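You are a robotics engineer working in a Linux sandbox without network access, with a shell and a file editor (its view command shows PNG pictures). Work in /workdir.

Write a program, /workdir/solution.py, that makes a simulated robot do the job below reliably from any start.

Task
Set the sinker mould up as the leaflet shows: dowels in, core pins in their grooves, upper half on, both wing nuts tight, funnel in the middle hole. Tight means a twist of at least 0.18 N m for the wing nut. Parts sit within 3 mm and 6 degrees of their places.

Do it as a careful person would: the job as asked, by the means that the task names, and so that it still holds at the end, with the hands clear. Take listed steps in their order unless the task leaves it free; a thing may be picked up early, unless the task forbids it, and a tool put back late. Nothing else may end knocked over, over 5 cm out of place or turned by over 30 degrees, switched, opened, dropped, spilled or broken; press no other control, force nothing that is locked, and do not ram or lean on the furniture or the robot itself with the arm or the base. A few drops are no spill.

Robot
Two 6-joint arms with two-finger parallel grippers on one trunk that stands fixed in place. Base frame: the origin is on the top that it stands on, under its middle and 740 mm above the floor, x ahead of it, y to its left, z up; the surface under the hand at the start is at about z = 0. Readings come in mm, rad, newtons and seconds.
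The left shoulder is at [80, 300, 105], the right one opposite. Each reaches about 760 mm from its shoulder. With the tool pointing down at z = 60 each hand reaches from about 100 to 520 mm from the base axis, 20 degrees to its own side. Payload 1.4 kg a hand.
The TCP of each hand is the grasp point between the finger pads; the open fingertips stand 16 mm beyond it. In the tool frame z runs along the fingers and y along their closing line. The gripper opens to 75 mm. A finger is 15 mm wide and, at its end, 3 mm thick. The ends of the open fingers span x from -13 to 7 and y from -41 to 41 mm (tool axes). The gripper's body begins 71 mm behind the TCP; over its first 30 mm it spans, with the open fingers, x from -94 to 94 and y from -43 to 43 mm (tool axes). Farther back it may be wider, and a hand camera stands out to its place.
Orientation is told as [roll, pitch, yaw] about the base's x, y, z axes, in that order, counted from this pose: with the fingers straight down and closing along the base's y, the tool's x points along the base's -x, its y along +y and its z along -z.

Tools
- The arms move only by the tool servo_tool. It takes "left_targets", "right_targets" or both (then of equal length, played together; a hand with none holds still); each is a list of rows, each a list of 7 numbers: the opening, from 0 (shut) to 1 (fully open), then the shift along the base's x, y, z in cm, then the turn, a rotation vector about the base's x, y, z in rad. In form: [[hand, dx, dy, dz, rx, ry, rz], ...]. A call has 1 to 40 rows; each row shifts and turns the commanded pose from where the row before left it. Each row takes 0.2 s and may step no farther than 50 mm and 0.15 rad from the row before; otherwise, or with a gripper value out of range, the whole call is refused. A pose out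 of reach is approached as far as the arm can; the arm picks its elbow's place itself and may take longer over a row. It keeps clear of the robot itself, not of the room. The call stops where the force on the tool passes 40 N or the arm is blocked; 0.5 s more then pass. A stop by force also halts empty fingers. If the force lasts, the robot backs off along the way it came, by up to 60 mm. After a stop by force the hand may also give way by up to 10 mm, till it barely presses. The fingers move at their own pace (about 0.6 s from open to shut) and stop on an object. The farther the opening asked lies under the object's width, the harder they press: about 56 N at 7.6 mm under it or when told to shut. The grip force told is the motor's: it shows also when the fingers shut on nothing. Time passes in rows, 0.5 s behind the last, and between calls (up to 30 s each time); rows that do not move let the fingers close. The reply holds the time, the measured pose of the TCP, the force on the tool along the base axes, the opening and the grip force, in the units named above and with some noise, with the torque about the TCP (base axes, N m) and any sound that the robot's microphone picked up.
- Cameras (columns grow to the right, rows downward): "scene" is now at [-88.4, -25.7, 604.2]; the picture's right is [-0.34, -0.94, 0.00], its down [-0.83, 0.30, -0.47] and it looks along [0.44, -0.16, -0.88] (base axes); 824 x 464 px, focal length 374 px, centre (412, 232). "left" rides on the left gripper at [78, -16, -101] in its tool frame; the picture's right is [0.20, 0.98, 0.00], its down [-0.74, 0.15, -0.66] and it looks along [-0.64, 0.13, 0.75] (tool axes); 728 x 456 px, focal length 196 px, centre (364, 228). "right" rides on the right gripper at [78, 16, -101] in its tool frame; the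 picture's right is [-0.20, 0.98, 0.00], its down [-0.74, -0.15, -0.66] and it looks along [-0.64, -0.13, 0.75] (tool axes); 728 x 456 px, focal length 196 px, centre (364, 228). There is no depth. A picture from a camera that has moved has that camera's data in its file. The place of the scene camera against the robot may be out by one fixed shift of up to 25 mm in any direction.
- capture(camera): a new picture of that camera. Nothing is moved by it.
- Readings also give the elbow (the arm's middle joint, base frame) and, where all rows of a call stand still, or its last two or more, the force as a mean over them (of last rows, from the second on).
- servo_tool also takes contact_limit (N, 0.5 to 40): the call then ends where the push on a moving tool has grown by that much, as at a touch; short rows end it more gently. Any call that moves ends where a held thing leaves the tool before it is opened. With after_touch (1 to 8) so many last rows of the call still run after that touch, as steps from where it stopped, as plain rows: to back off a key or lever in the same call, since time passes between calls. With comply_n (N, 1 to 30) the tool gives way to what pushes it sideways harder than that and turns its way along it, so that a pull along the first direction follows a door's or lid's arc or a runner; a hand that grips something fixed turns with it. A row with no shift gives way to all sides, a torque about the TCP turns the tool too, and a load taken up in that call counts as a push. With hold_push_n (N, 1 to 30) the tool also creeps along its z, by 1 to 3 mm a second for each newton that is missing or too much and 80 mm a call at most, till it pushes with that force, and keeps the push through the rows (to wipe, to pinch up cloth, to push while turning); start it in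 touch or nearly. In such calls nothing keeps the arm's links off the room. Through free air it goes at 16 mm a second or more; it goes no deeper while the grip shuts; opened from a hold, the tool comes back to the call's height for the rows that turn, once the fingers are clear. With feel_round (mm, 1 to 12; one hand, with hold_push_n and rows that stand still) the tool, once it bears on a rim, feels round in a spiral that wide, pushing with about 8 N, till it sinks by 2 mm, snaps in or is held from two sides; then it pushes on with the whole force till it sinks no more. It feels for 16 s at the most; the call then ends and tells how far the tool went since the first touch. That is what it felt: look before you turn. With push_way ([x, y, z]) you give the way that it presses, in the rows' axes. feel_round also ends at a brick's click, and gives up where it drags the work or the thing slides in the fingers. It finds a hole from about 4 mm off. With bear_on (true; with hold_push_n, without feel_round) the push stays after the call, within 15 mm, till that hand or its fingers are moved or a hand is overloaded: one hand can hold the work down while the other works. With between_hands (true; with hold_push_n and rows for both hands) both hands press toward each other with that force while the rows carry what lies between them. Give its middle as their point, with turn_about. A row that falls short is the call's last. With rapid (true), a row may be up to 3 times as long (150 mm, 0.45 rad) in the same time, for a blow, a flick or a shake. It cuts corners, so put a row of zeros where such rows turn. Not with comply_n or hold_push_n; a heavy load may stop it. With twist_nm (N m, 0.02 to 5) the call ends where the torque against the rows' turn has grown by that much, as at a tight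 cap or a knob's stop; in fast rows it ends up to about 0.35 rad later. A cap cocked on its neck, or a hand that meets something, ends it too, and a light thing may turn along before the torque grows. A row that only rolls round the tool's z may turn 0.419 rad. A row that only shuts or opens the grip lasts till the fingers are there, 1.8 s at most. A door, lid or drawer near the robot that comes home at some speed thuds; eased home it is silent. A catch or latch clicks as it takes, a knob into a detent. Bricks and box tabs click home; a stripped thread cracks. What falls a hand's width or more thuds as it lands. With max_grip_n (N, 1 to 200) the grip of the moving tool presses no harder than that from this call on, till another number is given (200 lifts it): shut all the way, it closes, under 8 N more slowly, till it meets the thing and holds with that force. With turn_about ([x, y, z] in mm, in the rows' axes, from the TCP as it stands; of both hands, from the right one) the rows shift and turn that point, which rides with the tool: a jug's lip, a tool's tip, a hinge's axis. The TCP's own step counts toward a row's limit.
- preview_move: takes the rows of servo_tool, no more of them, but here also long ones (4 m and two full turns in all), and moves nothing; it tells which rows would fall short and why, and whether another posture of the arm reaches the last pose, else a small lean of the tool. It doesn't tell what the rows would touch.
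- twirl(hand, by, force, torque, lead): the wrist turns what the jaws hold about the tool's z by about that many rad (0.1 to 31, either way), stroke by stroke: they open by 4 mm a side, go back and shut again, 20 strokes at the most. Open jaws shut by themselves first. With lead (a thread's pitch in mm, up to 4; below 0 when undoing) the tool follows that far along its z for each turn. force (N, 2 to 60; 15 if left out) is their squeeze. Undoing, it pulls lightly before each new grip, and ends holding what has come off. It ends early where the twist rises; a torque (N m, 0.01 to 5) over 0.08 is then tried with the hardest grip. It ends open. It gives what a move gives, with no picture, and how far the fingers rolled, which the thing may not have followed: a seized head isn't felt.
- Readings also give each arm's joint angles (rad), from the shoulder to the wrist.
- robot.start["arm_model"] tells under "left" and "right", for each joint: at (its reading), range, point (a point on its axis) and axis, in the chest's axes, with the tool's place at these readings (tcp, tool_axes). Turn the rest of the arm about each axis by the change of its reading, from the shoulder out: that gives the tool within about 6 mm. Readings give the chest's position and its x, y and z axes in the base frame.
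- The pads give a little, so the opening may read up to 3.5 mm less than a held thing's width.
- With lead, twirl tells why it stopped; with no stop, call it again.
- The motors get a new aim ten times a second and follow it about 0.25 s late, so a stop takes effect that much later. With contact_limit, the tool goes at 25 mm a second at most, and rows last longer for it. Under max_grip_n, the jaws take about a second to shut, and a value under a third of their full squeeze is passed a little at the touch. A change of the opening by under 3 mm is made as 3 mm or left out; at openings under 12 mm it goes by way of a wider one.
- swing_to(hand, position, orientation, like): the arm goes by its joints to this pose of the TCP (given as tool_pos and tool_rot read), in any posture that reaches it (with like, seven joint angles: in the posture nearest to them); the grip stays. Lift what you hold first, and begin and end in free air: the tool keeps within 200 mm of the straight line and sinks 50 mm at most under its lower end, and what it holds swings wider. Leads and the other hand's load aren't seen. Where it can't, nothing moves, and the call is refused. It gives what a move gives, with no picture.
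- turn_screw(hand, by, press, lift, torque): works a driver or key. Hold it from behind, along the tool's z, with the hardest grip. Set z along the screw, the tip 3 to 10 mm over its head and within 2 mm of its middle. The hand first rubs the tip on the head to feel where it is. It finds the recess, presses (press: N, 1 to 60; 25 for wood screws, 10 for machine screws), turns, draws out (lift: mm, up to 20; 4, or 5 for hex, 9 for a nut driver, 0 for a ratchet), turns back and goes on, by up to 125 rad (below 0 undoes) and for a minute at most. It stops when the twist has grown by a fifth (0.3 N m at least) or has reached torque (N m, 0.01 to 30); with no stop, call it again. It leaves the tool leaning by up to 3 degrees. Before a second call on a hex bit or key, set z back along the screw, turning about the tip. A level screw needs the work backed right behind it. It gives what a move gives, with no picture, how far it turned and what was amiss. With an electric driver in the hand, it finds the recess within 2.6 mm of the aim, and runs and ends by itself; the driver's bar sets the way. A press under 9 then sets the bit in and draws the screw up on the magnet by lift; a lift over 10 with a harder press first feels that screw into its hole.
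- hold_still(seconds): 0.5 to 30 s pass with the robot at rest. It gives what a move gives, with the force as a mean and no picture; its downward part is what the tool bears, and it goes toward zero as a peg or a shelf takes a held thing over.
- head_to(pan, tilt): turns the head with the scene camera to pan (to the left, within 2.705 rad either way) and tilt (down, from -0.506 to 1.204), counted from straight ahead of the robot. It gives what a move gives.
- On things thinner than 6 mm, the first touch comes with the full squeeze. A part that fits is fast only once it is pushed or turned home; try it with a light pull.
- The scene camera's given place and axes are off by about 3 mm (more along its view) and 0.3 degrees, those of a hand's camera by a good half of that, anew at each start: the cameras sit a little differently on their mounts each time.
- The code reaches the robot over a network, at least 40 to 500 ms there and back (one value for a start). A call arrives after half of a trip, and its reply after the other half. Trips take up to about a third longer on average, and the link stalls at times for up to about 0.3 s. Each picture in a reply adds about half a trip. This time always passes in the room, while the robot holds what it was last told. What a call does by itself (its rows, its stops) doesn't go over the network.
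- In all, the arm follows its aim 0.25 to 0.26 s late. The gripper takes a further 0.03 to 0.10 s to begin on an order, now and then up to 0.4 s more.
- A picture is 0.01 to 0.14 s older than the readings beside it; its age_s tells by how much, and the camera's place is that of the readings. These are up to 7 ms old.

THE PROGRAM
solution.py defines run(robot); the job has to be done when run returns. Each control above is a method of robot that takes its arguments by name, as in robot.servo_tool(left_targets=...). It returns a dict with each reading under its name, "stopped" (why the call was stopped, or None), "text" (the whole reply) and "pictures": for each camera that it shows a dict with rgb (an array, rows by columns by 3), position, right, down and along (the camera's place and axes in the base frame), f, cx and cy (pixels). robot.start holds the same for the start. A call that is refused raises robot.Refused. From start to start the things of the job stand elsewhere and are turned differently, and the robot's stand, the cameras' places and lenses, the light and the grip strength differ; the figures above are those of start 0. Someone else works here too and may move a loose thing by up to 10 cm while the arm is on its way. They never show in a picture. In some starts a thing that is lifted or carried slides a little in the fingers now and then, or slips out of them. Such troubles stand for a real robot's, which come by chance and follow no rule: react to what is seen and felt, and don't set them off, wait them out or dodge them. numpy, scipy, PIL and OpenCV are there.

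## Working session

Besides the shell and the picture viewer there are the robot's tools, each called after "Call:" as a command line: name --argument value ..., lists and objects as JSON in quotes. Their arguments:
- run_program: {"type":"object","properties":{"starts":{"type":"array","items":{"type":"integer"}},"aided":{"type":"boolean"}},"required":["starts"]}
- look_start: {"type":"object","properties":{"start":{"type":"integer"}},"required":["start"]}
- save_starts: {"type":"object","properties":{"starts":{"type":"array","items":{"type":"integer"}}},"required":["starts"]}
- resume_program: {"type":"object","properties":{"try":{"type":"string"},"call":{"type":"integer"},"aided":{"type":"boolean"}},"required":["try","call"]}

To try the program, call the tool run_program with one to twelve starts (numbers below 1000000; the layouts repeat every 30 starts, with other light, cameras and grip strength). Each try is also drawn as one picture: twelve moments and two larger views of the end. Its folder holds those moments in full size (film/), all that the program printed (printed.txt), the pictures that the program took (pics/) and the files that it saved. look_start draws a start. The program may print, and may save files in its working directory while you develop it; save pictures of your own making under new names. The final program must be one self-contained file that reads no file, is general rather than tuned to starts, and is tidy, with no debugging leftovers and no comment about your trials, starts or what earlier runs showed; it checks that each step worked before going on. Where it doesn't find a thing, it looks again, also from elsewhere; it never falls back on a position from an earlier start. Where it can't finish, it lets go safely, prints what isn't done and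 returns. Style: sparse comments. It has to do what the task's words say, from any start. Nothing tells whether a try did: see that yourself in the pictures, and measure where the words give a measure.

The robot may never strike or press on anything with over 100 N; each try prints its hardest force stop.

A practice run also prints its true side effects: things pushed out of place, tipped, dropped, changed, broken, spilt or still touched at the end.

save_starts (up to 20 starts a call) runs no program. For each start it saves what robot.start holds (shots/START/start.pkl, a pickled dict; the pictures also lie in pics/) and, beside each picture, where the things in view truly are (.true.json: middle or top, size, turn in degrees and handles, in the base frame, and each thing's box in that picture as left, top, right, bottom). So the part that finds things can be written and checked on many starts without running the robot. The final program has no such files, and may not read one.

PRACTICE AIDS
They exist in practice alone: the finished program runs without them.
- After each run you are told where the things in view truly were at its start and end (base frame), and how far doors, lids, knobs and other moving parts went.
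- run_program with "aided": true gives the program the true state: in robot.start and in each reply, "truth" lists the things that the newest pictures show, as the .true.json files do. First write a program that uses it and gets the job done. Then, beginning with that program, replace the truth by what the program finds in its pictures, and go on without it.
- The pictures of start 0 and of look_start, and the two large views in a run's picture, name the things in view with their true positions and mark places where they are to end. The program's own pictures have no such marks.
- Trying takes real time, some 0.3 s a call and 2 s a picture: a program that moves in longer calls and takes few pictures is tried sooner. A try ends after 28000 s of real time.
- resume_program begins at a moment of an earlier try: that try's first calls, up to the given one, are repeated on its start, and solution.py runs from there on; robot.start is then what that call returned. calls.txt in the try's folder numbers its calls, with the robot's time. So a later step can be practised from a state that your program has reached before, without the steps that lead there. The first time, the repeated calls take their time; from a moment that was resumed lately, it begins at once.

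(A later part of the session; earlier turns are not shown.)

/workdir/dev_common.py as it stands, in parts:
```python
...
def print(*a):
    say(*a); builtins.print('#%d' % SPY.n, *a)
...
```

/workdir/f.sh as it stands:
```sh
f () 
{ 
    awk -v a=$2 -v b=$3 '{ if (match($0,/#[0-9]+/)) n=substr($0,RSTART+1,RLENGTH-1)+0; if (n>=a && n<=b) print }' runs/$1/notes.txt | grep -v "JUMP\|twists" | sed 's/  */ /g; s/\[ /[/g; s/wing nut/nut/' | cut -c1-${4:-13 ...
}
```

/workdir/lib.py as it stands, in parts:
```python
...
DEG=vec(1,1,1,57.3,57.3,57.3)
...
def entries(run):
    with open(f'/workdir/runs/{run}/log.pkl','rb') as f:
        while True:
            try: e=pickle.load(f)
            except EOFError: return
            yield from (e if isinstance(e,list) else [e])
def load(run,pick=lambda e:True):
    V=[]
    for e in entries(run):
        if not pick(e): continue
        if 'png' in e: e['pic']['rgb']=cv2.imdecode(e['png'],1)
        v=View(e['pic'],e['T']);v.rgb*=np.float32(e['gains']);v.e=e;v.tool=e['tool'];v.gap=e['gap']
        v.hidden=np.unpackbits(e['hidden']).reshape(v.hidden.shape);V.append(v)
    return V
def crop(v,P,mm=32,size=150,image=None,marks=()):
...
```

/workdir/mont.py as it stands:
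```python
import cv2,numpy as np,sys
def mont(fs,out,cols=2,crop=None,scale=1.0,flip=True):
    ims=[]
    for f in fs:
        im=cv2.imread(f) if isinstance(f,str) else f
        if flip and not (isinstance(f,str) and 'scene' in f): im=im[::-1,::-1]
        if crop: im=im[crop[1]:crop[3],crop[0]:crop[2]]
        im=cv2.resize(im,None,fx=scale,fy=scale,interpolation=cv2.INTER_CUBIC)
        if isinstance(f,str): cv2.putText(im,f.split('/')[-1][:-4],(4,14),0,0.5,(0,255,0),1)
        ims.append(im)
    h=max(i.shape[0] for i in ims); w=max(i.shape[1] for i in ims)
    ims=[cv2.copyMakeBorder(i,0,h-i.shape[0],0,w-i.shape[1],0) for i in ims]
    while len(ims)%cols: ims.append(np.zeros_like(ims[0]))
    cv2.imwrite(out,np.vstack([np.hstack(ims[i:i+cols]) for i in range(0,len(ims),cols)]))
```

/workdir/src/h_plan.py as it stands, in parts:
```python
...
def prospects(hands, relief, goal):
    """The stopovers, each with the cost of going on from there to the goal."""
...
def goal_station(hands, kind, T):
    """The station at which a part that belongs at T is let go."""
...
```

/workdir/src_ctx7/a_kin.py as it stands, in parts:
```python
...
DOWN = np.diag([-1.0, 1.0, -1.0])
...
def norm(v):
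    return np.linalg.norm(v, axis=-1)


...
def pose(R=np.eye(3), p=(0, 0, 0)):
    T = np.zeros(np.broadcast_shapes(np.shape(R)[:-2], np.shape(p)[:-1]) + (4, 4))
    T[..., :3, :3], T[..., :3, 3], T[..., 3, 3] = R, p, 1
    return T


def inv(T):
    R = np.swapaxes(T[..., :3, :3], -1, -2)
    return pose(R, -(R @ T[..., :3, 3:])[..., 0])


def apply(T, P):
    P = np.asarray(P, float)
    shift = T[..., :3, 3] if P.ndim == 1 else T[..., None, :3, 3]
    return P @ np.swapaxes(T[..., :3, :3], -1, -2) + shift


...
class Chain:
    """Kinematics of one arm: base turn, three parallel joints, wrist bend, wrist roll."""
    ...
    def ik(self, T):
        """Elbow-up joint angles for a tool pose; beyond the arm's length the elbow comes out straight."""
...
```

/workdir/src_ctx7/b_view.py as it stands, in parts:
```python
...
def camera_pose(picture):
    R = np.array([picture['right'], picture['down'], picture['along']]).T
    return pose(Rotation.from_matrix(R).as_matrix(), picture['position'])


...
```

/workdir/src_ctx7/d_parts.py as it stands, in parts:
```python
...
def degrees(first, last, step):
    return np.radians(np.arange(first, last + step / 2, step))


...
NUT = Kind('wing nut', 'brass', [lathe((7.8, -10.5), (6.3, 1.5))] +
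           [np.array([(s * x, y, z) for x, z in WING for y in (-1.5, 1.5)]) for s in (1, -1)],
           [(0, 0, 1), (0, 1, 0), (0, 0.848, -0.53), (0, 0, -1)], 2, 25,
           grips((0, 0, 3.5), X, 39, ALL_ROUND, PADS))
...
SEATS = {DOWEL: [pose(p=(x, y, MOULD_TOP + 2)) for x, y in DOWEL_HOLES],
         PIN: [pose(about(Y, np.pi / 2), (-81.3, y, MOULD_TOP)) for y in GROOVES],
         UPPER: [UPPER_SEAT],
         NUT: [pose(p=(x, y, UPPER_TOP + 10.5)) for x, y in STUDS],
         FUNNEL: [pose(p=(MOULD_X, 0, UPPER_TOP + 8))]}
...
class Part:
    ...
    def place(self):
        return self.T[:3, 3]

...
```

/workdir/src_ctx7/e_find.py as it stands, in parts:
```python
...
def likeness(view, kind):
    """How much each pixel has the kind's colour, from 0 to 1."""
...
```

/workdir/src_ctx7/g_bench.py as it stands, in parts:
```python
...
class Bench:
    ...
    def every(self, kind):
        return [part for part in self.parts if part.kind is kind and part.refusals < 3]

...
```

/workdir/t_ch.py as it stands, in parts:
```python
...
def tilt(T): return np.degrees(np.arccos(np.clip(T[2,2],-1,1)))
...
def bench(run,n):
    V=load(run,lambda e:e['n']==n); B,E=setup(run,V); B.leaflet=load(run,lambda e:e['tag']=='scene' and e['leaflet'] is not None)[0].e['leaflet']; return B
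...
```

View /workdir/runs/035_start110/film.png

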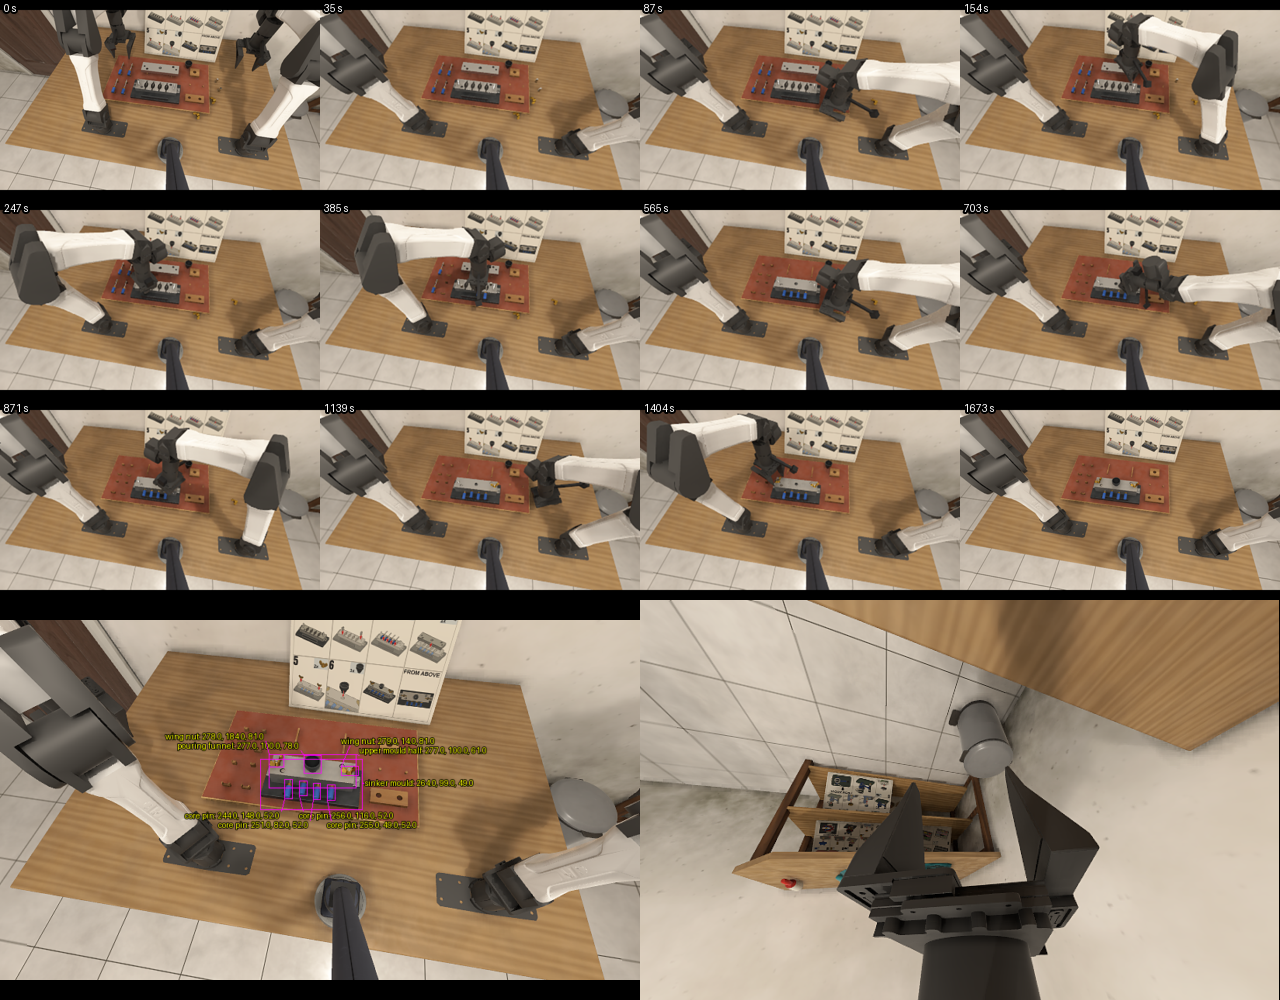

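View /workdir/runs/035_start98/film.png

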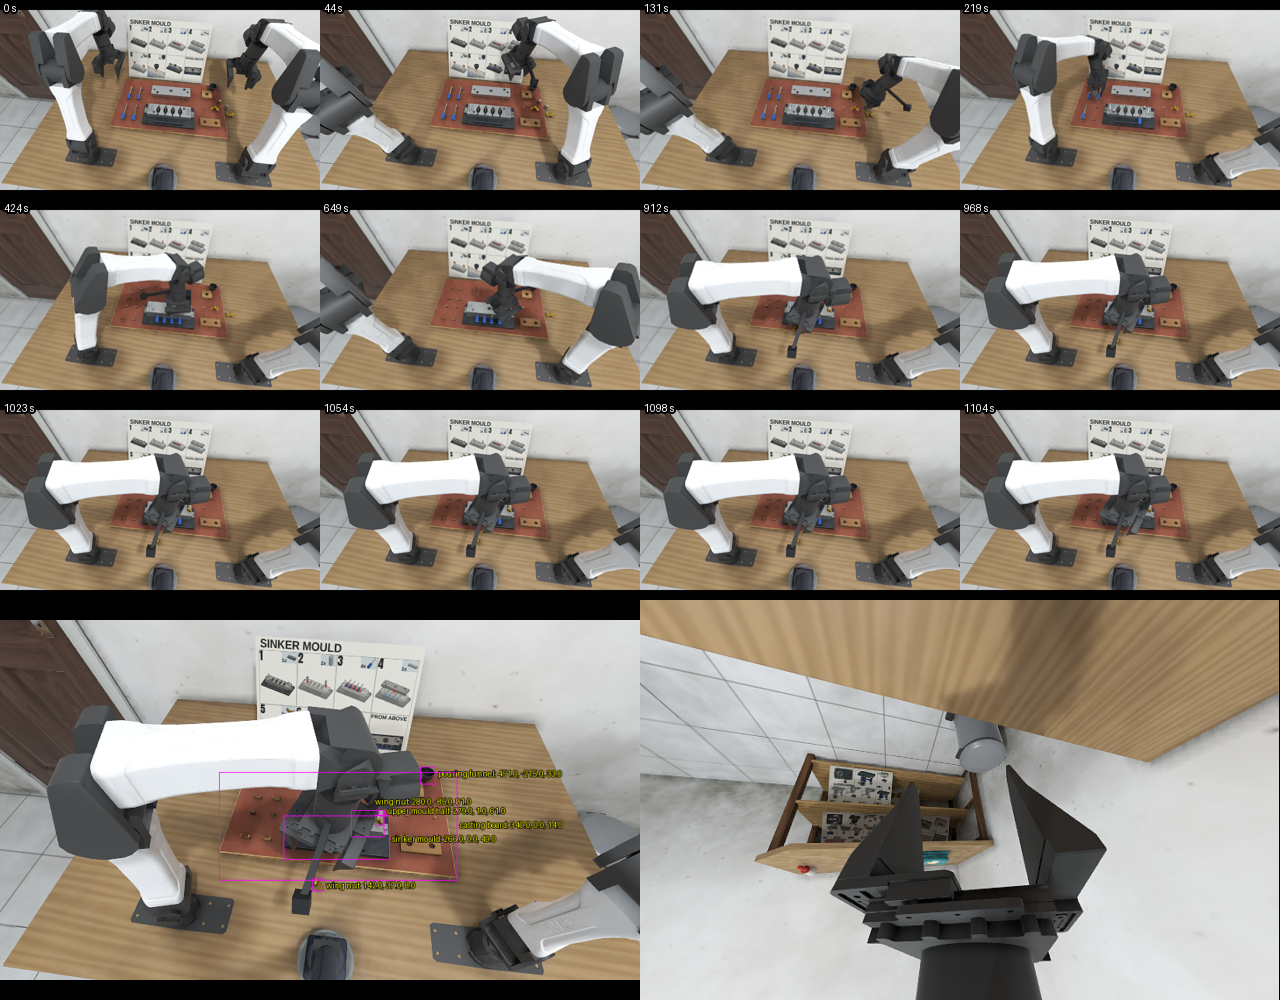

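```bash
cd /workdir; sed -n 125,182p runs/035_start110/notes.txt | sed 's/  */ /g; s/\[ /[/g' | cut -c1-150; python3 - <<'EOF'
from lib import *
last={}
for e in entries('035_start110'):
    if e['n']<300: continue
    for t in e['truth']:
        nm=t['name']
        if nm=='core pin': nm+=str(int(round((t['centre'][1]+49.5)/33)))
        elif nm not in('casting board','upper mould half','sinker mould'): continue
        k=np.round(t['centre']).astype(int)
        if nm in last and np.abs(k-last[nm]).max()>=1 and e['n']>345: print(e['n'],e['tag'],None if e['tool'] is None else e['tool'][:3,3].round(),nm,last[nm],'->',k)
        last[nm]=k
EOF
```

```text
PLAN upper half 5.0 left 56 65,0,44 y-90 p0 r0 -> -60,0,75 y-89 p0 r0 True
#314 refresh upper half 0.97 [65.1 -0. 30. ] t0 | err [0.1 -0. 0. ] t0
#320 at grip 17.3 miss [-2.4 0.6 -0.8] shift [0. -0. -0.] roll -0
#321 shut 56 l [-0.8 0.1 -2. 0.1 0.1 -0. ] F [0.3 0.2 0.7] M [-0.05 0.08 0.01] gap 55.6
#324 lifted upper half 0.00 [65.4 -0.2 58.1] t1 | err [0.4 -0.2 0.1] t1 [2.3 0. 13.75]
#326 brought upper half 0.00 [-61.8 -1.1 110. ] t1 | err [0.2 -0.1 0. ] t1
#331 hover upper half 0.00 [-60.4 -0.1 97.4] t0 | err [0.6 -0.1 0.4] t0 [-0.4 -0.1 1.4]
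#332 sunk l [-0.6 0.2 24.3 -0.4 -0.3 -0.1] F [2.2 -2.2 -3.3] M [-0.01 -0.01 -0.07] gap 55.6
#334 in upper half 0.00 [-60.8 0.9 62.2] t1 | err [0.2 -0.1 0.2] t1
#338 examine upper half 0.95 [-60.3 0.3 61.1] t0 | err [-0.3 -0.7 0.1] t0
#340 examine upper half 0.94 [-60.3 0.5 61. ] t0 | err [-0.3 -0.5 -0. ] t0
#343 examine wing nut 0.86 [-164.2 -208. 7.8] t90 | err [0.8 -1. -0.2] t90
#345 examine wing nut 0.83 [-164.8 -206.9 7.8] t90 | err [0.2 0.1 -0.2] t90
PLAN wing nut 17.7 right 12.0 -182,-210,19 y149 p0 r0 -> -225,-20,20 y108 p0 r0 False
#347 refresh wing nut 0.84 [-164.8 -206.9 7.8] t90 | err [0.2 0.1 -0.2] t90
#353 at grip 5.5 miss [-1.3 -0.8 0.8] shift [0.3 -0.4 0.5] roll -0
#354 shut 12 r [-0.1 -1.1 -0.3 -0.2 -0. 0.1] F [-0.3 0.2 0.7] M [0. 0.01 0.01] gap 10.4
#357 lifted wing nut 0.00 [-164.7 -207.8 26.2] t90 | err [0.3 0.2 0.2] t90 [14.8 -12.18 11.14]
#359 brought wing nut 0.00 [-205.6 -29. 23. ] t90 | err [1.4 -0. -0. ] t91
#368 laid r [-0.6 -0.1 0.2 -0.1 0. 0.1] F [0. 0. 0.7] M [0.03 0.04 0.01] gap 10.4
#369 laid wing nut 0.00 [-211.4 -29.5 9.9] t90 | err [0.6 -0.5 -0.1] t90
#374 examine wing nut 0.82 [-209.2 -29. 7.8] t90 | err [0.8 -0. -0.2] t90
#376 examine wing nut 0.83 [-209.3 -28.8 7.8] t90 | err [0.7 0.2 -0.2] t90
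PLAN wing nut 11.8 left 39 -209,-20,16 y-91 p37 r0 -> -57,-27,93 y60 p-32 r0 False
#378 JUMP left [3.6 0.1 -2.7 -0.1 0.9 -0.2] (52, 61) 2.0
#378 refresh wing nut 0.28 [-209.3 -28.8 7.8] t90 | err [0.7 0.2 -0.2] t90
Setback: the wing nut is not where it was.
#382 examine wing nut 0.79 [-209.9 -29.2 7.8] t90 | err [0.1 -0.2 -0.2] t90
#384 examine wing nut 0.82 [-209.6 -29.1 7.7] t90 | err [0.4 -0.1 -0.3] t90
PLAN wing nut 13.7 right 39 -209,-24,17 y88 p-7 r0 -> -63,-38,90 y60 p62 r0 False
#387 refresh wing nut 0.80 [-209.7 -29.6 6.9] t90 | err [0.3 -0.6 -1.1] t90
#394 at grip 3.6 miss [0.9 -4. -4.3] shift [-0.2 0.8 -1.3] roll 16
#400 at grip 3.7 miss [1.2 0.6 -3.3] shift [-0. 0.6 -0.9] roll 16
#406 at grip 3.0 miss [-0.3 1.1 -3.1] shift [-0.2 0.7 -0.9] roll 16
#407 shut 39 r [1. 0.5 -1. 0.3 -0.3 0.2] F [0.7 2.3 3.7] M [0.01 -0.03 0.02] gap 38.2
#410 lifted wing nut 0.00 [-210.2 -30.2 16.8] t90 | err [0.8 0.8 -0.2] t91 [2.72 -0. 13.95]
#412 brought wing nut 0.00 [-65.7 -29.6 99.9] t21 | err [0.3 1.4 -0.1] t20
#417 laid r [0.6 0.7 -0. 0.2 -0. 0.1] F [0.2 -0. 1.6] M [-0.02 -0.02 -0.03] gap 38.2
#418 JUMP right [-1.3 -1.9 -1.1 0.2 -1.2 -0.5] (45, 47) 2.0
#418 laid wing nut 0.00 [-60.5 -33.2 81.8] t19 | err [-1.5 -0.2 -1.2] t20
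#423 examine wing nut 0.89 [-62.2 -37.8 80.5] t0 | err [-0.2 0.2 -0.5] t0
#425 examine wing nut 0.88 [-62.3 -38.1 80.6] t0 | err [-0.3 -0.1 -0.4] t0
PLAN wing nut 4.6 left 39 -62,-38,91 y-115 p0 r0 -> -60,-85,105 y45 p0 r0 True
#427 refresh wing nut 0.89 [-62.3 -38.2 81.1] t1 | err [-0.3 -0.2 0.1] t0
#433 at grip 6.5 miss [-2.1 -0.5 0.8] shift [0.4 0.5 0.7] roll 1
#434 shut 39 l [-0.2 0.2 -0.6 -0.2 0.1 0.3] F [0.4 0.1 0.6] M [0.03 -0.01 0. ] gap 38.2
#437 lifted wing nut 0.00 [-62.1 -38. 96.1] t1 | err [0.9 -0. 1.1] t1 [2.08 -0. 9.07]
#439 brought wing nut 0.00 [-60.4 -85.6 114. ] t0 | err [-0.4 -0.6 1. ] t0
#448 hover wing nut 0.00 [-60.2 -83.2 97.3] t0 | err [-0.2 -0.2 0.3] t0 [-0.2 1.8 -0.2]
#453 hover wing nut 0.00 [-59.9 -84.9 98.7] t0 | err [0.1 0.1 0.7] t0 [0.1 0.1 1.2]
#454 sunk l [0.2 0.1 3.2 0.2 0.1 0.1] F [2.2 -1.7 4.6] M [0.12 0.07 -0.03] gap 38.2
#455 in wing nut 0.00 [-60.3 -85.1 88.7] t0 | err [-0.3 -0.1 0.7] t0
#456 turned l [-59.9 -85.4 96.6] F [1.3 -6.3 4.9] M [0.33 0.13 0.08] gap 38.2
#460 examine wing nut 0.84 [-60. -85.2 86.9] t0 | err [0. -0.2 -0.1] t0
#462 examine wing nut 0.85 [-59.9 -85. 87.6] t0 | err [0.1 0. 0.6] t0
#465 refresh wing nut 0.85 [-59.9 -85. 87.5] t1 | err [0.1 0. 0.5] t0
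#468 JUMP right [2.1 -2.6 1.5 -0.2 -0.3 -0.2] (524, 561) 0.2
#468 stroke wing nut 0.84 [-59.9 -84.8 87. ] t1 | err [0.1 0.2 -0. ] t0 2.0
480 right [-65. -88. 100.] core pin2 [-82  17  52] -> [-82  16  52]
480 right [-65. -88. 100.] core pin0 [-82 -49  52] -> [-82 -50  52]
480 right [-65. -88. 100.] upper mould half [-60   1  61] -> [-60  -1  61]
525 right [-58. -85.  94.] core pin2 [-82  16  52] -> [-83  16  52]
564 right [-57. -70.  88.] upper mould half [-60  -1  61] -> [-61  -1  61]
585 right [-52. -82. 105.] core pin2 [-83  16  52] -> [-84  16  52]
585 right [-52. -82. 105.] core pin0 [-82 -50  52] -> [-86 -51  52]
585 right [-52. -82. 105.] core pin3 [-82  49  52] -> [-97  48  52]
585 right [-52. -82. 105.] core pin1 [-82 -17  52] -> [-90 -18  52]
585 right [-52. -82. 105.] upper mould half [-61  -1  61] -> [-62  -1  61]
585 right [-52. -82. 105.] sinker mould [-74   0  49] -> [-76  -1  49]
602 right [-62. -88.  86.] upper mould half [-62  -1  61] -> [-63   0  61]
620 right [-75. -80. 126.] core pin2 [-84  16  52] -> [-84  15  52]
736 left [-54.  81. 107.] core pin2 [-84  15  52] -> [-84  16  52]
736 left [-54.  81. 107.] core pin0 [-86 -51  52] -> [-85 -51  52]
736 left [-54.  81. 107.] core pin3 [-97  48  52] -> [-96  48  52]
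736 left [-54.  81. 107.] core pin1 [-90 -18  52] -> [-89 -18  52]
```

```bash
cd /workdir; sed -n 182,204p runs/035_start110/notes.txt | sed 's/  */ /g; s/\[ /[/g' | cut -c1-190; sed -n '556,606p' runs/035_start110/calls.txt | tr '\n' ';'; python3 - <<'EOF'
from lib import *
V=load('035_start110',lambda e:e['n'] in (525,546,564,585,602))
for v in V: print(v.e['n'],v.tool[:3,3].round(1),np.degrees(np.arctan2(-v.tool[0,1],v.tool[1,1])).round(), np.degrees(np.arccos(-v.tool[2,2])).round(1))
cv2.imwrite('o.png',np.vstack([np.hstack([np.clip(v.rgb[::-1,::-1,::-1]*1.2,0,255).astype('u1') for v in V[k:k+2]]) for k in (1,3)]))
EOF
```

```text
#468 stroke wing nut 0.84 [-59.9 -84.8 87. ] t1 | err [0.1 0.2 -0. ] t0 2.0
twists [0.06 0.09 0. 0.07 0.01 -0.01 0.08] 37.4 [10.48 3.91 -10.85]
#480 stroke wing nut 0.86 [-60.1 -85. 86.8] t0 | err [-0.1 -0. -0.2] t0 4.2
twists [0.06 0.1 0.01 0.06 0.04 0.05 0.05 0.06 0.04 0. 0.05 0.01 0.01 0.06 0.07 0.05] 38.0 [4.36 2.56 5.62]
#501 stroke wing nut 0.87 [-60.1 -85.1 86.3] t0 | err [-0.1 -0.1 -0.7] t0 -0.5
#507 stroke wing nut 0.86 [-60.1 -85. 85.3] t0 | err [-0.1 -0. -0.7] t0 0.9
#513 stroke wing nut 0.86 [-60.1 -85. 84.8] t0 | err [-0.1 -0. -0.2] t0 1.6
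#519 stroke wing nut 0.83 [-60.2 -85. 84.1] t0 | err [-0.2 -0. -0.9] t0 1.8
#525 stroke wing nut 0.85 [-60.1 -85. 83.4] t0 | err [-0.1 0. -0.6] t0 -0.1
#531 stroke wing nut 0.85 [-60.1 -85. 82.9] t0 | err [-0.1 -0. -0.1] t0 -1.0
#537 stroke wing nut 0.85 [-60.1 -85. 82.2] t0 | err [0.9 -0. -0.8] t0 0.2
#543 stroke wing nut 0.87 [-60. -85. 81.6] t0 | err [1. -0. -0.4] t0 0.3
twists [0.11 0.09 0.05 0.09 0.09 0.03 0.06 0.05 0.09 0.07 0.07 0.07 0.07 0.02 0.04 0.02] 38.0 [1.06 0.95 5.14]
#564 stroke wing nut 0.84 [-59.6 -84.8 81.1] t0 | err [1.4 0.2 -0.9] t0 7.7
twists [0.01 0.04 0.08 0.08 0.04 0.05 0.07 0.01 0.01 0.07 0.05 0.07 0.06 0.04 0.02 0. ] 38.0 [-6.67 -0.68 -8.72]
#585 stroke wing nut 0.71 [-59.9 -84.8 80.2] t0 | err [1.1 1.2 -0.8] t0 131.8
twists [0.07 0.03 -0.01 0.04 0.02 0.03 0.06 0.05 0.01 0.05 0.08 0.02] 37.8 [1.32 -0.87 2.92]
#602 stroke wing nut 0.84 [-60. -85.2 80.5] t0 | err [1. 0.8 -0.5] t0 -2.9
twists [0.01 -0.02 0.02 0.02 0.02 0.01 0.04 0.07 0.1 0.25 0.36 0.45] 38.0 [3.48 3.32 -0.63]
#620 examine wing nut 0.79 [-59.9 -85.1 82.3] t0 | err [1.1 0.9 1.3] t0
#622 examine wing nut 0.74 [-59.7 -85.1 82. ] t0 | err [1.3 0.9 1. ] t0
#624 examine wing nut 0.82 [-66.4 -387.4 7.8] t88 | err [-0.4 -1.4 -0.2] t90
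#626 JUMP right [0. 0. 0. 0. -0. 0.] (24, 24) 2.0
556 998.9 s servo_tool;557 1000.5 s servo_tool;558 1002.1 s servo_tool;559 1003.8 s servo_tool;560 1005.5 s servo_tool;561 1007.1 s servo_tool;562 1008.9 s servo_tool;563 1014.9 s servo_tool;564 1015.3 s capture;565 1016.8 s servo_tool;566 1018.7 s servo_tool;567 1020.3 s servo_tool;568 1021.9 s servo_tool;569 1023.6 s servo_tool;570 1025.2 s servo_tool;571 1026.8 s servo_tool;572 1028.5 s servo_tool;573 1030.0 s servo_tool;574 1031.7 s servo_tool;575 1033.3 s servo_tool;576 1034.9 s servo_tool;577 1036.5 s servo_tool;578 1038.1 s servo_tool;579 1039.7 s servo_tool;580 1041.4 s servo_tool;581 1043.1 s servo_tool;582 1044.7 s servo_tool;583 1046.2 s servo_tool;584 1052.6 s servo_tool;585 1052.9 s capture;586 1055.5 s servo_tool;587 1057.4 s servo_tool;588 1059.0 s servo_tool;589 1060.6 s servo_tool;590 1062.2 s servo_tool;591 1064.0 s servo_tool;592 1065.6 s servo_tool;593 1067.2 s servo_tool;594 1068.8 s servo_tool;595 1070.5 s servo_tool;596 1072.1 s servo_tool;597 1073.7 s servo_tool;598 1075.4 s servo_tool;599 1077.0 s servo_tool;600 1078.4 s servo_tool;601 1085.0 s servo_tool;602 1085.3 s capture;603 1086.5 s servo_tool;604 1088.0 s servo_tool;605 1089.6 s servo_tool;606 1091.3 s servo_tool;525 [-57.6 -85.1  94. ] 144.0 0.8
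564 [-57.  -69.9  87.5] 142.0 2.4
585 [-51.8 -81.7 104.7] 147.0 4.6
602 [-62.3 -87.6  86.5] 142.0 2.4Traceback (most recent call last):
  File "<stdin>", line 4, in <module>
    return _nx.concatenate(arrs, 0, dtype=dtype, casting=casting)
           ~~~~~~~~~~~~~~~^^^^^^^^^^^^^^^^^^^^^^^^^^^^^^^^^^^^^^^
ValueError: all the input array dimensions except for the concatenation axis must match exactly, but along dimension 1, the array at index 0 has size 1456 and the array at index 1 has size 728
```

```bash
cd /workdir; python3 - <<'EOF'
from lib import *
S=pickle.load(open('shots/20/start.pkl','rb'))
chest=pose(Rotation.from_matrix(np.array(S['chest axes']).T).as_matrix(),S['chest position'])
ch=Chain(S['arm_model']['right'],chest)
R=Rotation.from_euler('xyz',S['right_tool_rot']).as_matrix()@DOWN
mount=inv(pose(R,S['right_tool_pos']))@camera_pose(S['pictures']['right'])
print(ch.lo,ch.hi)
V=load('035_start110',lambda e:460<e['n']<621)
for v in V:
    Tr=camera_pose(v.e['pic'])@inv(mount)
    print(v.e['n'],v.tool[:3,3].round(1),np.degrees(np.arctan2(-v.tool[0,1],v.tool[1,1])).round(), np.degrees(np.arccos(-v.tool[2,2])).round(1),'read',Tr[:3,3].round(1),ch.ik(Tr), v.e['fit'],(v.e['jump']*DEG).round(1))
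V=[v for v in V if v.e['n'] in (543,564,585,602)]
cv2.imwrite('o.png',np.vstack([np.hstack([np.clip(v.rgb[::-1,::-1,::-1]*1.2,0,255).astype('u1') for v in V[k:k+2]]) for k in (0,2)]))
EOF
sed -n '468,510p;538,546p' runs/035_start110/calls.txt | tr '\n' ';' | sed 's/ s servo_tool//g'
```

```text
[-2.58 -1.54  0.03 -1.54  0.03 -2.06] [3.02 2.06 3.05 1.54 3.11 2.06]
462 [-74.3 -79.2 132.9] -15.0 0.5 read [257.9   0.2 136.7] [0.94 0.51 1.13 1.53 1.67 0.82] (529, 604) [-0.4 -0.4  0.1  0.  -0.  -0.2]
465 [ -31.1 -114.5  137.8] 35.0 1.5 read [310.7 -13.1 139.5] [0.84 0.6  0.97 1.53 1.58 0.17] (568, 608) [ 0.3  0.   0.1 -0.   0.1 -0.1]
468 [-50.2 -96.7 115.2] 41.0 2.5 read [289.4   8.1 116.5] [0.93 0.6  1.07 1.43 1.61 0.17] (524, 561) [ 2.1 -2.6  1.5 -0.2 -0.3 -0.2]
480 [-65.1 -87.7  99.7] 142.0 1.1 read [277.6  17.9 103.6] [ 1.1   0.45  1.36  1.32  1.6  -1.42] (353, 461) [-0.6 -0.  -0.3 -0.1  0.   0.1]
501 [-62.9 -88.3  92.7] 143.0 1.3 read [279.9  17.3  96.5] [ 1.09  0.43  1.42  1.26  1.6  -1.44] (347, 458) [-0.2 -0.1  0.1 -0.1 -0.2  0. ]
507 [-59.4 -82.7  94.7] 144.0 0.9 read [282.9  22.8  98.4] [ 1.09  0.48  1.34  1.33  1.59 -1.46] (360, 462) [ 0.6  0.6  0.   0.3  0.1 -0.1]
513 [-60.8 -85.8  93.7] 143.0 0.9 read [281.7  19.7  97.4] [ 1.09  0.47  1.36  1.32  1.59 -1.45] (356, 457) [-0.3 -0.4 -0.  -0.2  0.   0.1]
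519 [-59.  -85.4  96.9] 143.0 1.2 read [284.3  19.5 100.6] [ 1.07  0.48  1.33  1.34  1.58 -1.47] (365, 460) [-0.5  0.2 -0.  -0.1 -0.1  0.1]
525 [-57.6 -85.1  94. ] 144.0 0.8 read [284.7  20.5  97.8] [ 1.08  0.48  1.34  1.32  1.58 -1.47] (363, 458) [ 0.4 -0.1 -0.   0.   0.1 -0.2]
531 [-59.4 -84.9  94.3] 144.0 0.7 read [283.   20.7  98.2] [ 1.08  0.47  1.35  1.32  1.58 -1.47] (361, 459) [-0.1 -0.8 -0.4 -0.1  0.2 -0. ]
537 [-58.7 -84.1  93.3] 143.0 0.6 read [283.6  21.6  97. ] [ 1.08  0.47  1.35  1.31  1.58 -1.46] (361, 458) [ 0.2  0.3  0.3  0.1 -0.1  0. ]
543 [-60.1 -86.1  91.6] 144.0 0.8 read [282.   19.7  95.3] [ 1.08  0.47  1.37  1.31  1.58 -1.47] (356, 460) [-0.1 -0.  -0.1 -0.   0.   0. ]
564 [-57.  -69.9  87.5] 142.0 2.4 read [285.9  34.1  90.8] [ 1.08  0.5   1.33  1.28  1.55 -1.45] (323, 419) [-0.4  2.6  1.   0.3  0.3  0.2]
585 [-51.8 -81.7 104.7] 147.0 4.6 read [288.9  22.9 107.6] [ 1.06  0.54  1.21  1.45  1.57 -1.55] (351, 467) [ 2.7 -1.   0.3 -0.2  0.2 -0.3]
602 [-62.3 -87.6  86.5] 142.0 2.4 read [278.6  18.4  89.7] [ 1.11  0.43  1.45  1.23  1.63 -1.42] (301, 452) [-0.4 -1.1 -0.  -0.2 -0.2  0. ]
620 [-74.8 -80.3 126.5] -16.0 1.4 read [264.3  20.3 126.8] [0.9  0.49 1.21 1.44 1.57 1.12] (462, 560) [ 1.6  1.2  1.5  0.1  0.5 -0.3]
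468 787.8 s capture;469 789.1;470 791.0;471 792.6;472 794.2;473 795.8;474 797.4;475 799.1;476 800.7;477 802.3;478 803.8;479 809.8;480 810.1 s capture;481 811.4;482 813.4;483 815.0;484 816.6;485 818.3;486 819.9;487 821.6;488 823.2;489 824.8;490 826.4;491 828.0;492 829.6;493 831.2;494 832.9;495 834.5;496 836.1;497 837.7;498 839.4;499 840.8;500 846.8;501 847.1 s capture;502 848.4;503 850.3;504 860.4;505 861.8;506 867.8;507 868.1 s capture;508 869.5;509 870.9;510 879.7;538 961.0;539 962.4;540 970.5;541 971.9;542 978.0;543 978.3 s capture;544 979.6;545 981.0;546 982.6;
```

View /workdir/o.png

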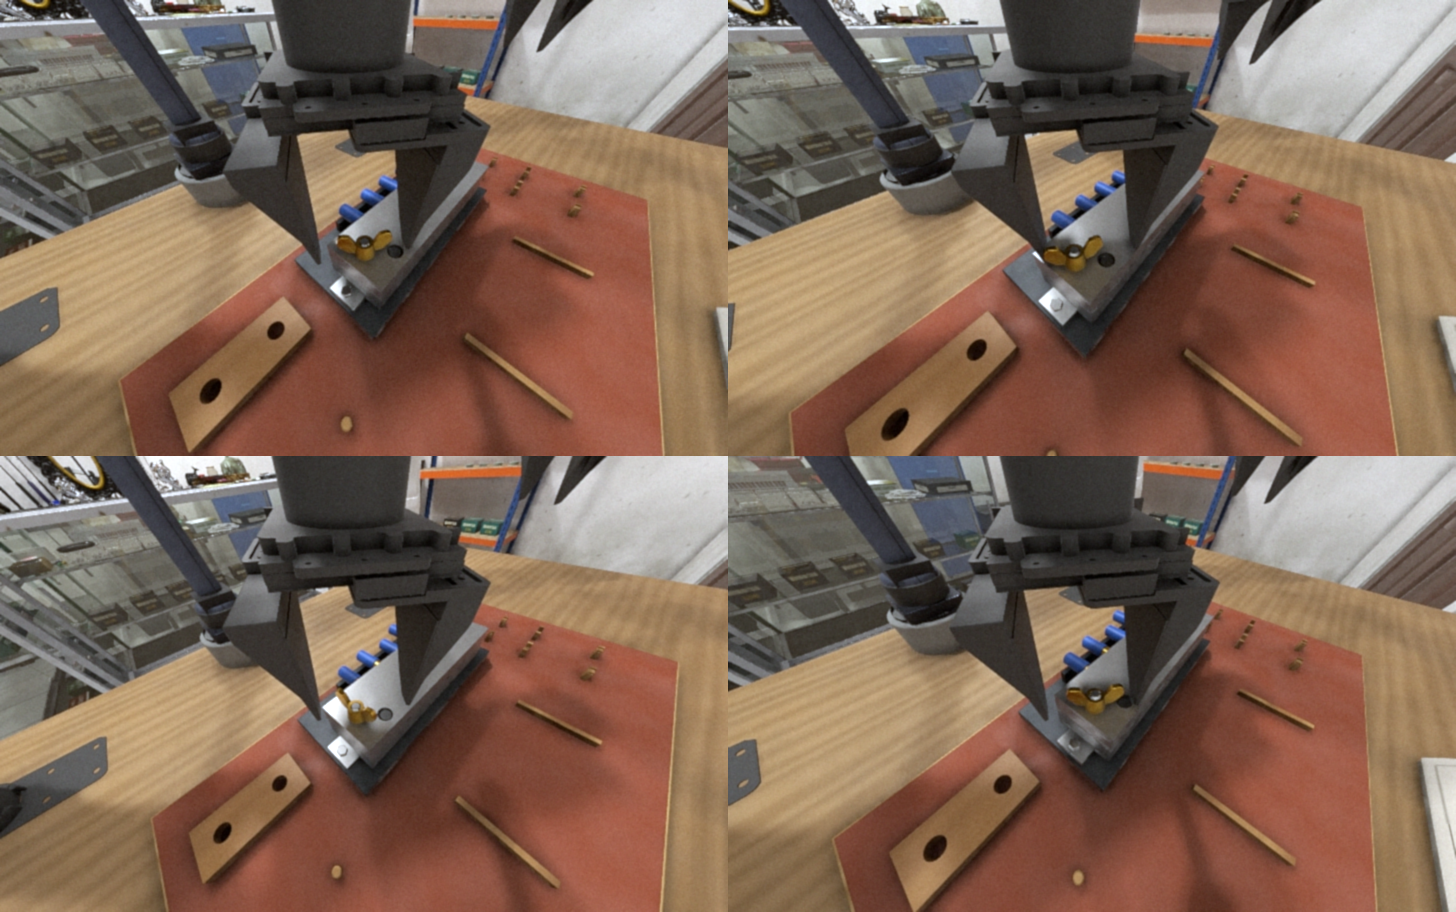

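```bash
cd /workdir; . ./f.sh; echo 95; f 035_start95 290 365; echo 106; f 035_start106 520 560 | head -24; cat t_ch.py
```

```text
95
#290 pushed core pin 0.00 [-81.6 49.7 51.6] t90 | err [2.4 0.7 -1.4] t89 [-0.9 1.2 0.6]
#291 pushed core pin 0.00 [-80.7 50.4 51.7] t90 | err [3.3 1.4 -1.3] t89 [-1.2 0.6 0.4]
#295 examine core pin 0.75 [-79.9 51.3 47.5] t90 | err [2.1 1.3 -4.5] t90
#297 examine core pin 0.74 [-82.5 50.3 51.7] t91 | err [-0.5 0.3 -0.3] t90
#301 confirm dowel 0.83 [-43.5 -68.1 53.3] t1 | err [0.5 -0.1 -0.7] t0 [0.6 -0.1 -1. ]
#301 confirm dowel 0.75 [-75.9 68.7 53.3] t0 | err [0.1 0.7 -0.7] t0 [0.1 0.2 -0.5]
#301 confirm core pin 0.72 [-80.5 -49.4 52.1] t91 | err [0.5 -0.4 0.1] t90 [0.1 0. 1.1]
#301 confirm core pin 0.71 [-82.6 -16.7 51.2] t93 | err [-0.6 -0.7 -0.8] t90 [-0.4 -0.2 -0.1]
#301 confirm core pin 0.74 [-80.7 16.4 52.3] t90 | err [0.3 0.4 0.3] t90 [-0.2 0.2 1. ]
#301 confirm core pin 0.76 [-82. 49.8 52. ] t91 | err [0. -0.2 -0. ] t90 [0.5 -0.5 0.3]
#303 examine upper half 1.02 [65.1 0. 29.9] t0 | err [0.1 0. -0.1] t0
#305 examine upper half 1.01 [65. -0.1 30. ] t0 | err [0. -0.1 -0. ] t0
PLAN upper half 7.1 right 56 65,-1,44 y89 p7 r0 -> -59,-1,74 y90 p7 r0 True
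#308 refresh upper half 0.97 [65.1 0. 30.1] t0 | err [0.1 0. 0.1] t0
#314 at grip 16.1 miss [0.1 0.4 -0.3] shift [-0. 0. 0.] roll -0
#315 shut 56 r [0.5 0.3 -0.3 0.1 -0.1 -0. ] F [2.6 2.4 1.9] M [-0.19 0.23 -0.03] gap 55.8
 #317 servo_tool STOP stopped in row 4 (right hand): the held thing left the tool; the commanded pose is now the measured one []
Setback: the upper half slipped out of the fingers.
#321 examine upper half 1.02 [62. -2.4 30.7] t1 | err [-0. -0.4 0.7] t0
#323 examine upper half 1.03 [62. -2.4 30.3] t0 | err [-0. -0.4 0.3] t0
PLAN upper half 9.0 right 56 61,-3,45 y90 p7 r0 -> -59,-1,74 y90 p7 r0 True
#325 refresh upper half 0.97 [62. -2.3 30.3] t0 | err [-0. -0.3 0.3] t0
#331 at grip 16.2 miss [-0.2 -0.4 -0.1] shift [-0. 0. -0.] roll 0
#332 shut 56 r [-0.3 -0.1 0.1 -0.1 0.1 0. ] F [-1.3 -1.9 0.3] M [0.28 -0.11 0.03] gap 55.8
#335 lifted upper half 0.00 [60.5 -3.3 53.3] t2 | err [-0.5 -0.3 0.3] t2 [0.69 -0. 15.18]
#337 brought upper half 0.00 [-60.1 0.7 106.7] t1 | err [-0.1 -0.3 0.7] t1
#342 hover upper half 0.00 [-59.9 0.3 97.6] t0 | err [0.1 0.3 0.6] t1 [0.1 0.3 1.6]
#343 sunk r [-0. -0.6 22.8 0.1 -0.2 -0.2] F [1.7 2.4 -3.7] M [-0.01 0.01 0. ] gap 55.8
#345 in upper half 0.00 [-60.6 -0.7 62.1] t0 | err [0.4 0.3 0.1] t1
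#349 examine upper half 0.86 [-60.8 -0.3 61.3] t1 | err [-0.8 0.7 0.3] t0
#351 examine upper half 0.90 [-60.8 -0.6 61.7] t0 | err [-0.8 0.4 0.7] t0
#353 examine nut 0.86 [-176.3 -132.5 7.8] t88 | err [0.7 0.5 -0.2] t90
#355 examine nut 0.83 [-176.8 -132.6 7.8] t90 | err [0.2 0.4 -0.2] t90
PLAN nut 18.2 right 39 -175,-133,19 y145 p0 r0 -> -200,-61,19 y90 p0 r0 False
#357 refresh nut 0.85 [-177. -132.7 7.7] t89 | err [0. 0.3 -0.3] t90
#364 at grip 5.4 miss [-1.8 -1.8 1.4] shift [0.5 -1. 0.9] roll 2
106
#521 examine nut 0.79 [-60. -85.1 80.8] t0 | err [0. -0.1 -0.2] t0
#523 examine nut 0.77 [122.7 -128.5 21.8] t90 | err [0.7 -0.5 -0.2] t90
#525 examine nut 0.82 [122.8 -127.6 21.8] t91 | err [0.8 0.4 -0.2] t90
PLAN nut 15.1 right 39 115,-134,29 y42 p45 r0 -> 43,94,36 y-59 p-35 r0 False
#527 refresh nut 0.18 [122.8 -127.6 21.6] t91 | err [0.8 0.4 -0.4] t90
Setback: the nut is not where it was.
#531 examine nut 0.89 [123.1 -128.2 21.8] t88 | err [1.1 -0.2 -0.2] t90
#533 examine nut 0.88 [123. -127.9 21.7] t91 | err [1. 0.1 -0.3] t90
PLAN nut 17.6 right 39 116,-134,29 y43 p45 r0 -> 43,94,36 y-59 p-35 r0 False
#535 refresh nut 0.22 [123. -127.7 21.3] t90 | err [1. 0.3 -0.7] t90
Setback: the nut is not where it was.
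#539 examine nut 0.87 [123. -128.2 21.8] t91 | err [1. -0.2 -0.2] t90
#541 examine nut 0.85 [122.9 -127.9 21.7] t88 | err [0.9 0.1 -0.3] t90
PLAN nut 21.2 right 14.0 123,-121,39 y135 p0 r0 -> -198,44,27 y-27 p0 r0 False
#543 refresh nut 0.87 [122.9 -127.6 21.3] t88 | err [0.9 0.4 -0.7] t90
#549 at grip 11.9 miss [-1.7 -0.8 -0.7] shift [0.1 -0.1 0.8] roll 15
#550 shut 14 r [0.3 -1.5 -1.1 0. -0. -0.2] F [-0.8 -0.6 0.2] M [0. 0.03 -0.03] gap 11.5
#553 lifted nut 0.00 [126.7 -121.4 34. ] t88 | err [4.7 6.6 -0. ] t89 [4.39 -3.17 17.6 ]
#556 brought nut 0.00 [-196.1 46.8 29.4] t89 | err [-2.1 -7.2 0.4] t91
exec(open('t_x.py').read().split("if __name__")[0])
def show(T): return '%d,%d,%d y%d p%d r%d' % (*T[:3, 3], np.degrees(np.arctan2(-T[0, 1], T[1, 1])), np.degrees(np.arcsin(-T[2, 0])), np.degrees(np.arcsin(T[2, 1])))
def tilt(T): return np.degrees(np.arccos(np.clip(T[2,2],-1,1)))
def chain(B,part,seat,n=5):
    o=[]
    for _ in range(n):
        t0=time.time(); m=plan(B.hands,B.relief([part]),part.T,goal_station(B.hands,part.kind,seat),())
        if m is None: o.append('NONE'); break
        o.append('%.1f %s%d %s > %s t%d (%ds)'%(m.cost,m.hand.side[0],m.width,show(m.start@m.grip),show(m.end@m.grip),tilt(m.end),time.time()-t0))
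        if m.station.final: break
        part.T=m.station.rest if m.station.kind is part.kind else shifted(m.end,-3*Z)
    return '\n   '.join(o)
def bench(run,n):
    V=load(run,lambda e:e['n']==n); B,E=setup(run,V); B.leaflet=load(run,lambda e:e['tag']=='scene' and e['leaflet'] is not None)[0].e['leaflet']; return B
if __name__=='__main__':
    for k in (NUT,FUNNEL):
        r=k.rests[1]; ax=unit(np.cross(r[2,:3],Z)); print(k.name,tilt(r),tilt(r@pose(about(ax,.5))))
    B=bench('024_start0',44); p=min(B.every(DOWEL),key=lambda p:p.place[2]); print(p.place,chain(B,p,SEATS[DOWEL][1]))
    B=bench('024_start3',891); p=B.every(FUNNEL)[0]; print(p.place,chain(B,p,SEATS[FUNNEL][0]))
```

```bash
cd /workdir; cat dev_sab.py; cat t_x.py | head -40; python3 - <<'EOF'
from lib import *
V=load('035_start106',lambda e:e['n'] in (525,527))+load('035_start110',lambda e:e['n'] in (378,))
ims=[]
for v,P in zip(V,[(123,-128,22)]*2+[(-209,-29,8)]):
    print(v.e['fit'],v.e['gains'])
    T=[T for k,T in v.e['parts'] if k=='wing nut' and norm(T[:3,3]-P)<9][0]
    ims.append(np.vstack([crop(v,P,60,330,marks=[apply(T,NUT.points)]),crop(v,P,60,330,image=likeness(v,NUT)*255*(1-.6*v.hidden)+50*v.hidden)]))
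cv2.imwrite('o.png',np.hstack(ims))
EOF
```

```text
RNG, DONE = None, set()
def rng():
    global RNG
    if RNG is None: RNG = np.random.default_rng(int(SPY.start['pictures']['scene']['rgb'].sum()))
    return RNG
DROP = {'dowel': 0.5, 'core pin': 0.3, 'upper half': 0.3, 'funnel': 0.6, 'wing nut': 0}
SLIDE = {'dowel': 0.3, 'core pin': 0.15, 'upper half': 0.4, 'funnel': 0.3, 'wing nut': 0.3}
_put = Carry.put
def put(self):
    name, hand = self.kind.name, self.hand
    if self.move.station.final and ('drop', name) not in DONE and rng().random() < DROP[name]:
        DONE.add(('drop', name))
        cloud = np.vstack([hand_cloud(hand.gap), apply(self.held, self.kind.cloud)])
        goal = hand.solve(shifted(self.aligned(self.move.end), (ENTRY.get(self.kind, 0) + 16) * Z) @ inv(self.held))
        path = [hand.q] + self.bench.route(hand, goal, self.bench.relief(), cloud, 14)
        q = np.vstack([np.linspace(a, b, int(np.abs(b - a).max() / 0.1) + 2)[1:] for a, b in zip(path, path[1:])])
        hand.follow(list(q[:max(1, int(len(q) * rng().uniform(0.1, 0.9)))]))
        hand.grip(min(hand.gap + 14, 75)); hand.grip(0)
        print('SABOTAGE drop', name, self.T[:3, 3].round())
        raise Trouble('dropped')
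    if self.move.station.final and ('slide', name) not in DONE and rng().random() < SLIDE[name]:
        DONE.add(('slide', name))
        e = np.r_[rng().choice([-1, 1]) * rng().uniform(3, 7), 0, rng().uniform(-2, 2), 0, rng().normal(0, 0.02 if name == 'upper half' else 0.08), 0]
        self.held = nudged(self.held, e)
        print('SABOTAGE slide', name, (e * DEG).round(1))
    _put(self)
Carry.put = put
CAP = 2200
exec(open('lib.py').read())
import sys,time
class Fake:
    def __init__(s,n): s.start=pickle.load(open(f'shots/{n%30}/start.pkl','rb'))
    def capture(s,camera): return s.start
    def head_to(s,**k): print('head')
KINDS={k.name:k for k in (DOWEL,PIN,UPPER,NUT,FUNNEL)}
NAMES = {'funnel': 'pouring funnel', 'wing nut': 'wing nut', 'dowel': 'steel dowel', 'core pin': 'core pin', 'upper half': 'upper mould half'}
def note(*a): pass
def setup(run,V):
    B=Bench(Fake(int(run.split('start')[1]))); B.leaflet=None
    B.parts=[Part(KINDS[k],T) for k,T in V[-1].e['parts']]
    return B,Eyes(B)
def redo(run,ns,name,P,ims=None,likely=False):
    V=load(run,lambda e:e['n'] in ns); B,E=setup(run,V); kind=KINDS[name]
    part=min([p for p in B.every(kind) if p.T is not None],key=lambda p:norm(p.place-P))
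    t0=time.time(); vs=E.clear_views(part,V); sc,T=locate(vs,kind,part.mark,B.relief([part]),[part.T]*likely)
    t=min([t for t in V[-1].e['truth'] if t['name']==NAMES[name]],key=lambda t:norm(t['centre']-P))
    print(ns,name,'%.2f'%sc,T[:3,3]-t['centre'],np.degrees(np.arccos(T[2,2])).round(),t['tilt'],'t%.1f'%(time.time()-t0))
    if ims is not None:
        for v in vs: ims.append(crop(v,apply(T,kind.mark),30,200,marks=[outline(v,coloured(kind,T)).point])); ims.append(crop(v,apply(T,kind.mark),30,200,likeness(v,kind)*180+(v.hidden>0)*70))
    return T
if __name__=='__main__':
    ims=[];r='023_start0'
    redo(r,(507,509),'core pin',vec(-73,160,28),ims); redo(r,(666,668),'core pin',vec(42,160,28)); redo(r,(661,663),'core pin',vec(-83,-50,52))
    redo(r,(1228,1230),'wing nut',vec(-60,-85,88),ims); redo(r,(1374,1376),'wing nut',vec(-60,-85,81),ims); redo(r,(1378,1380),'wing nut',vec(-60,-85,81),ims)
    redo(r,(503,505),'dowel',vec(-76,68,54)); redo(r,(1164,1166),'upper half',vec(-60,0,61))
    mont(ims,'pics/m.png',4,None,1,False)
(237, 307) [0.95 0.99 1.02]
(125, 140) [0.84 0.83 0.83]
(52, 61) [0.87 0.9  0.95]
```

View /workdir/o.png

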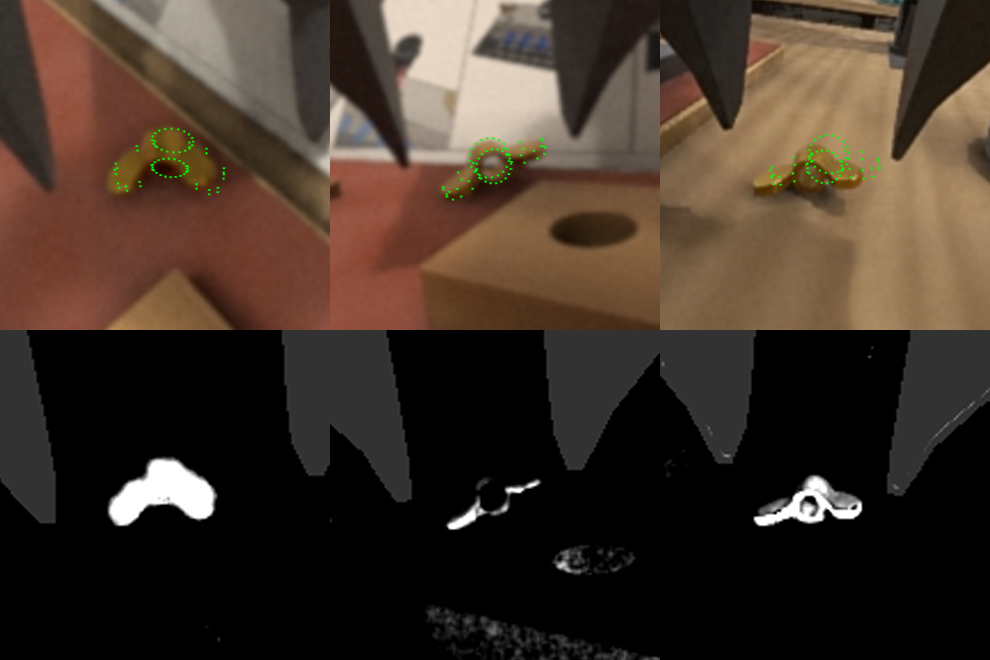

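```bash
cd /workdir; cat > t_sp.py <<'EOF'
exec(open('t_ch.py').read().split("if __name__")[0])
for run,n,k in (('035_start98',543,1),('035_start110',345,0),('035_start106',541,1),('034_start72',420,0),('034_start81',330,0)):
    try: B=bench(run,n)
    except IndexError:
        n=next(e['n'] for e in entries(run) if e['n']>=n); B=bench(run,n)
    nuts=[p for p in B.every(NUT) if p.T is not None and p.place[2]<60]
    relief=B.relief(nuts[:1])
    st=prospects(B.hands,relief,goal_station(B.hands,NUT,SEATS[NUT][k]))
    d={}
    for s,c in st: d.setdefault((*s.rest[:2,3].round().astype(int).tolist(),int(tilt(s.rest))),[]).append(round(c,1))
    print(run,'post',B.base[:2,3].round())
    for key,v in d.items():
        if key[2]>45: print('  ',key,sorted(map(float,v)))
EOF
python3 t_sp.py
```

```text
Traceback (most recent call last):
  File "/workdir/t_sp.py", line 1, in <module>
    exec(open('t_ch.py').read().split("if __name__")[0])
    ~~~~^^^^^^^^^^^^^^^^^^^^^^^^^^^^^^^^^^^^^^^^^^^^^^^^
  File "<string>", line 1
    exec(open('t_x.py').read().split("
                                     ^
SyntaxError: unterminated string literal (detected at line 1)
```

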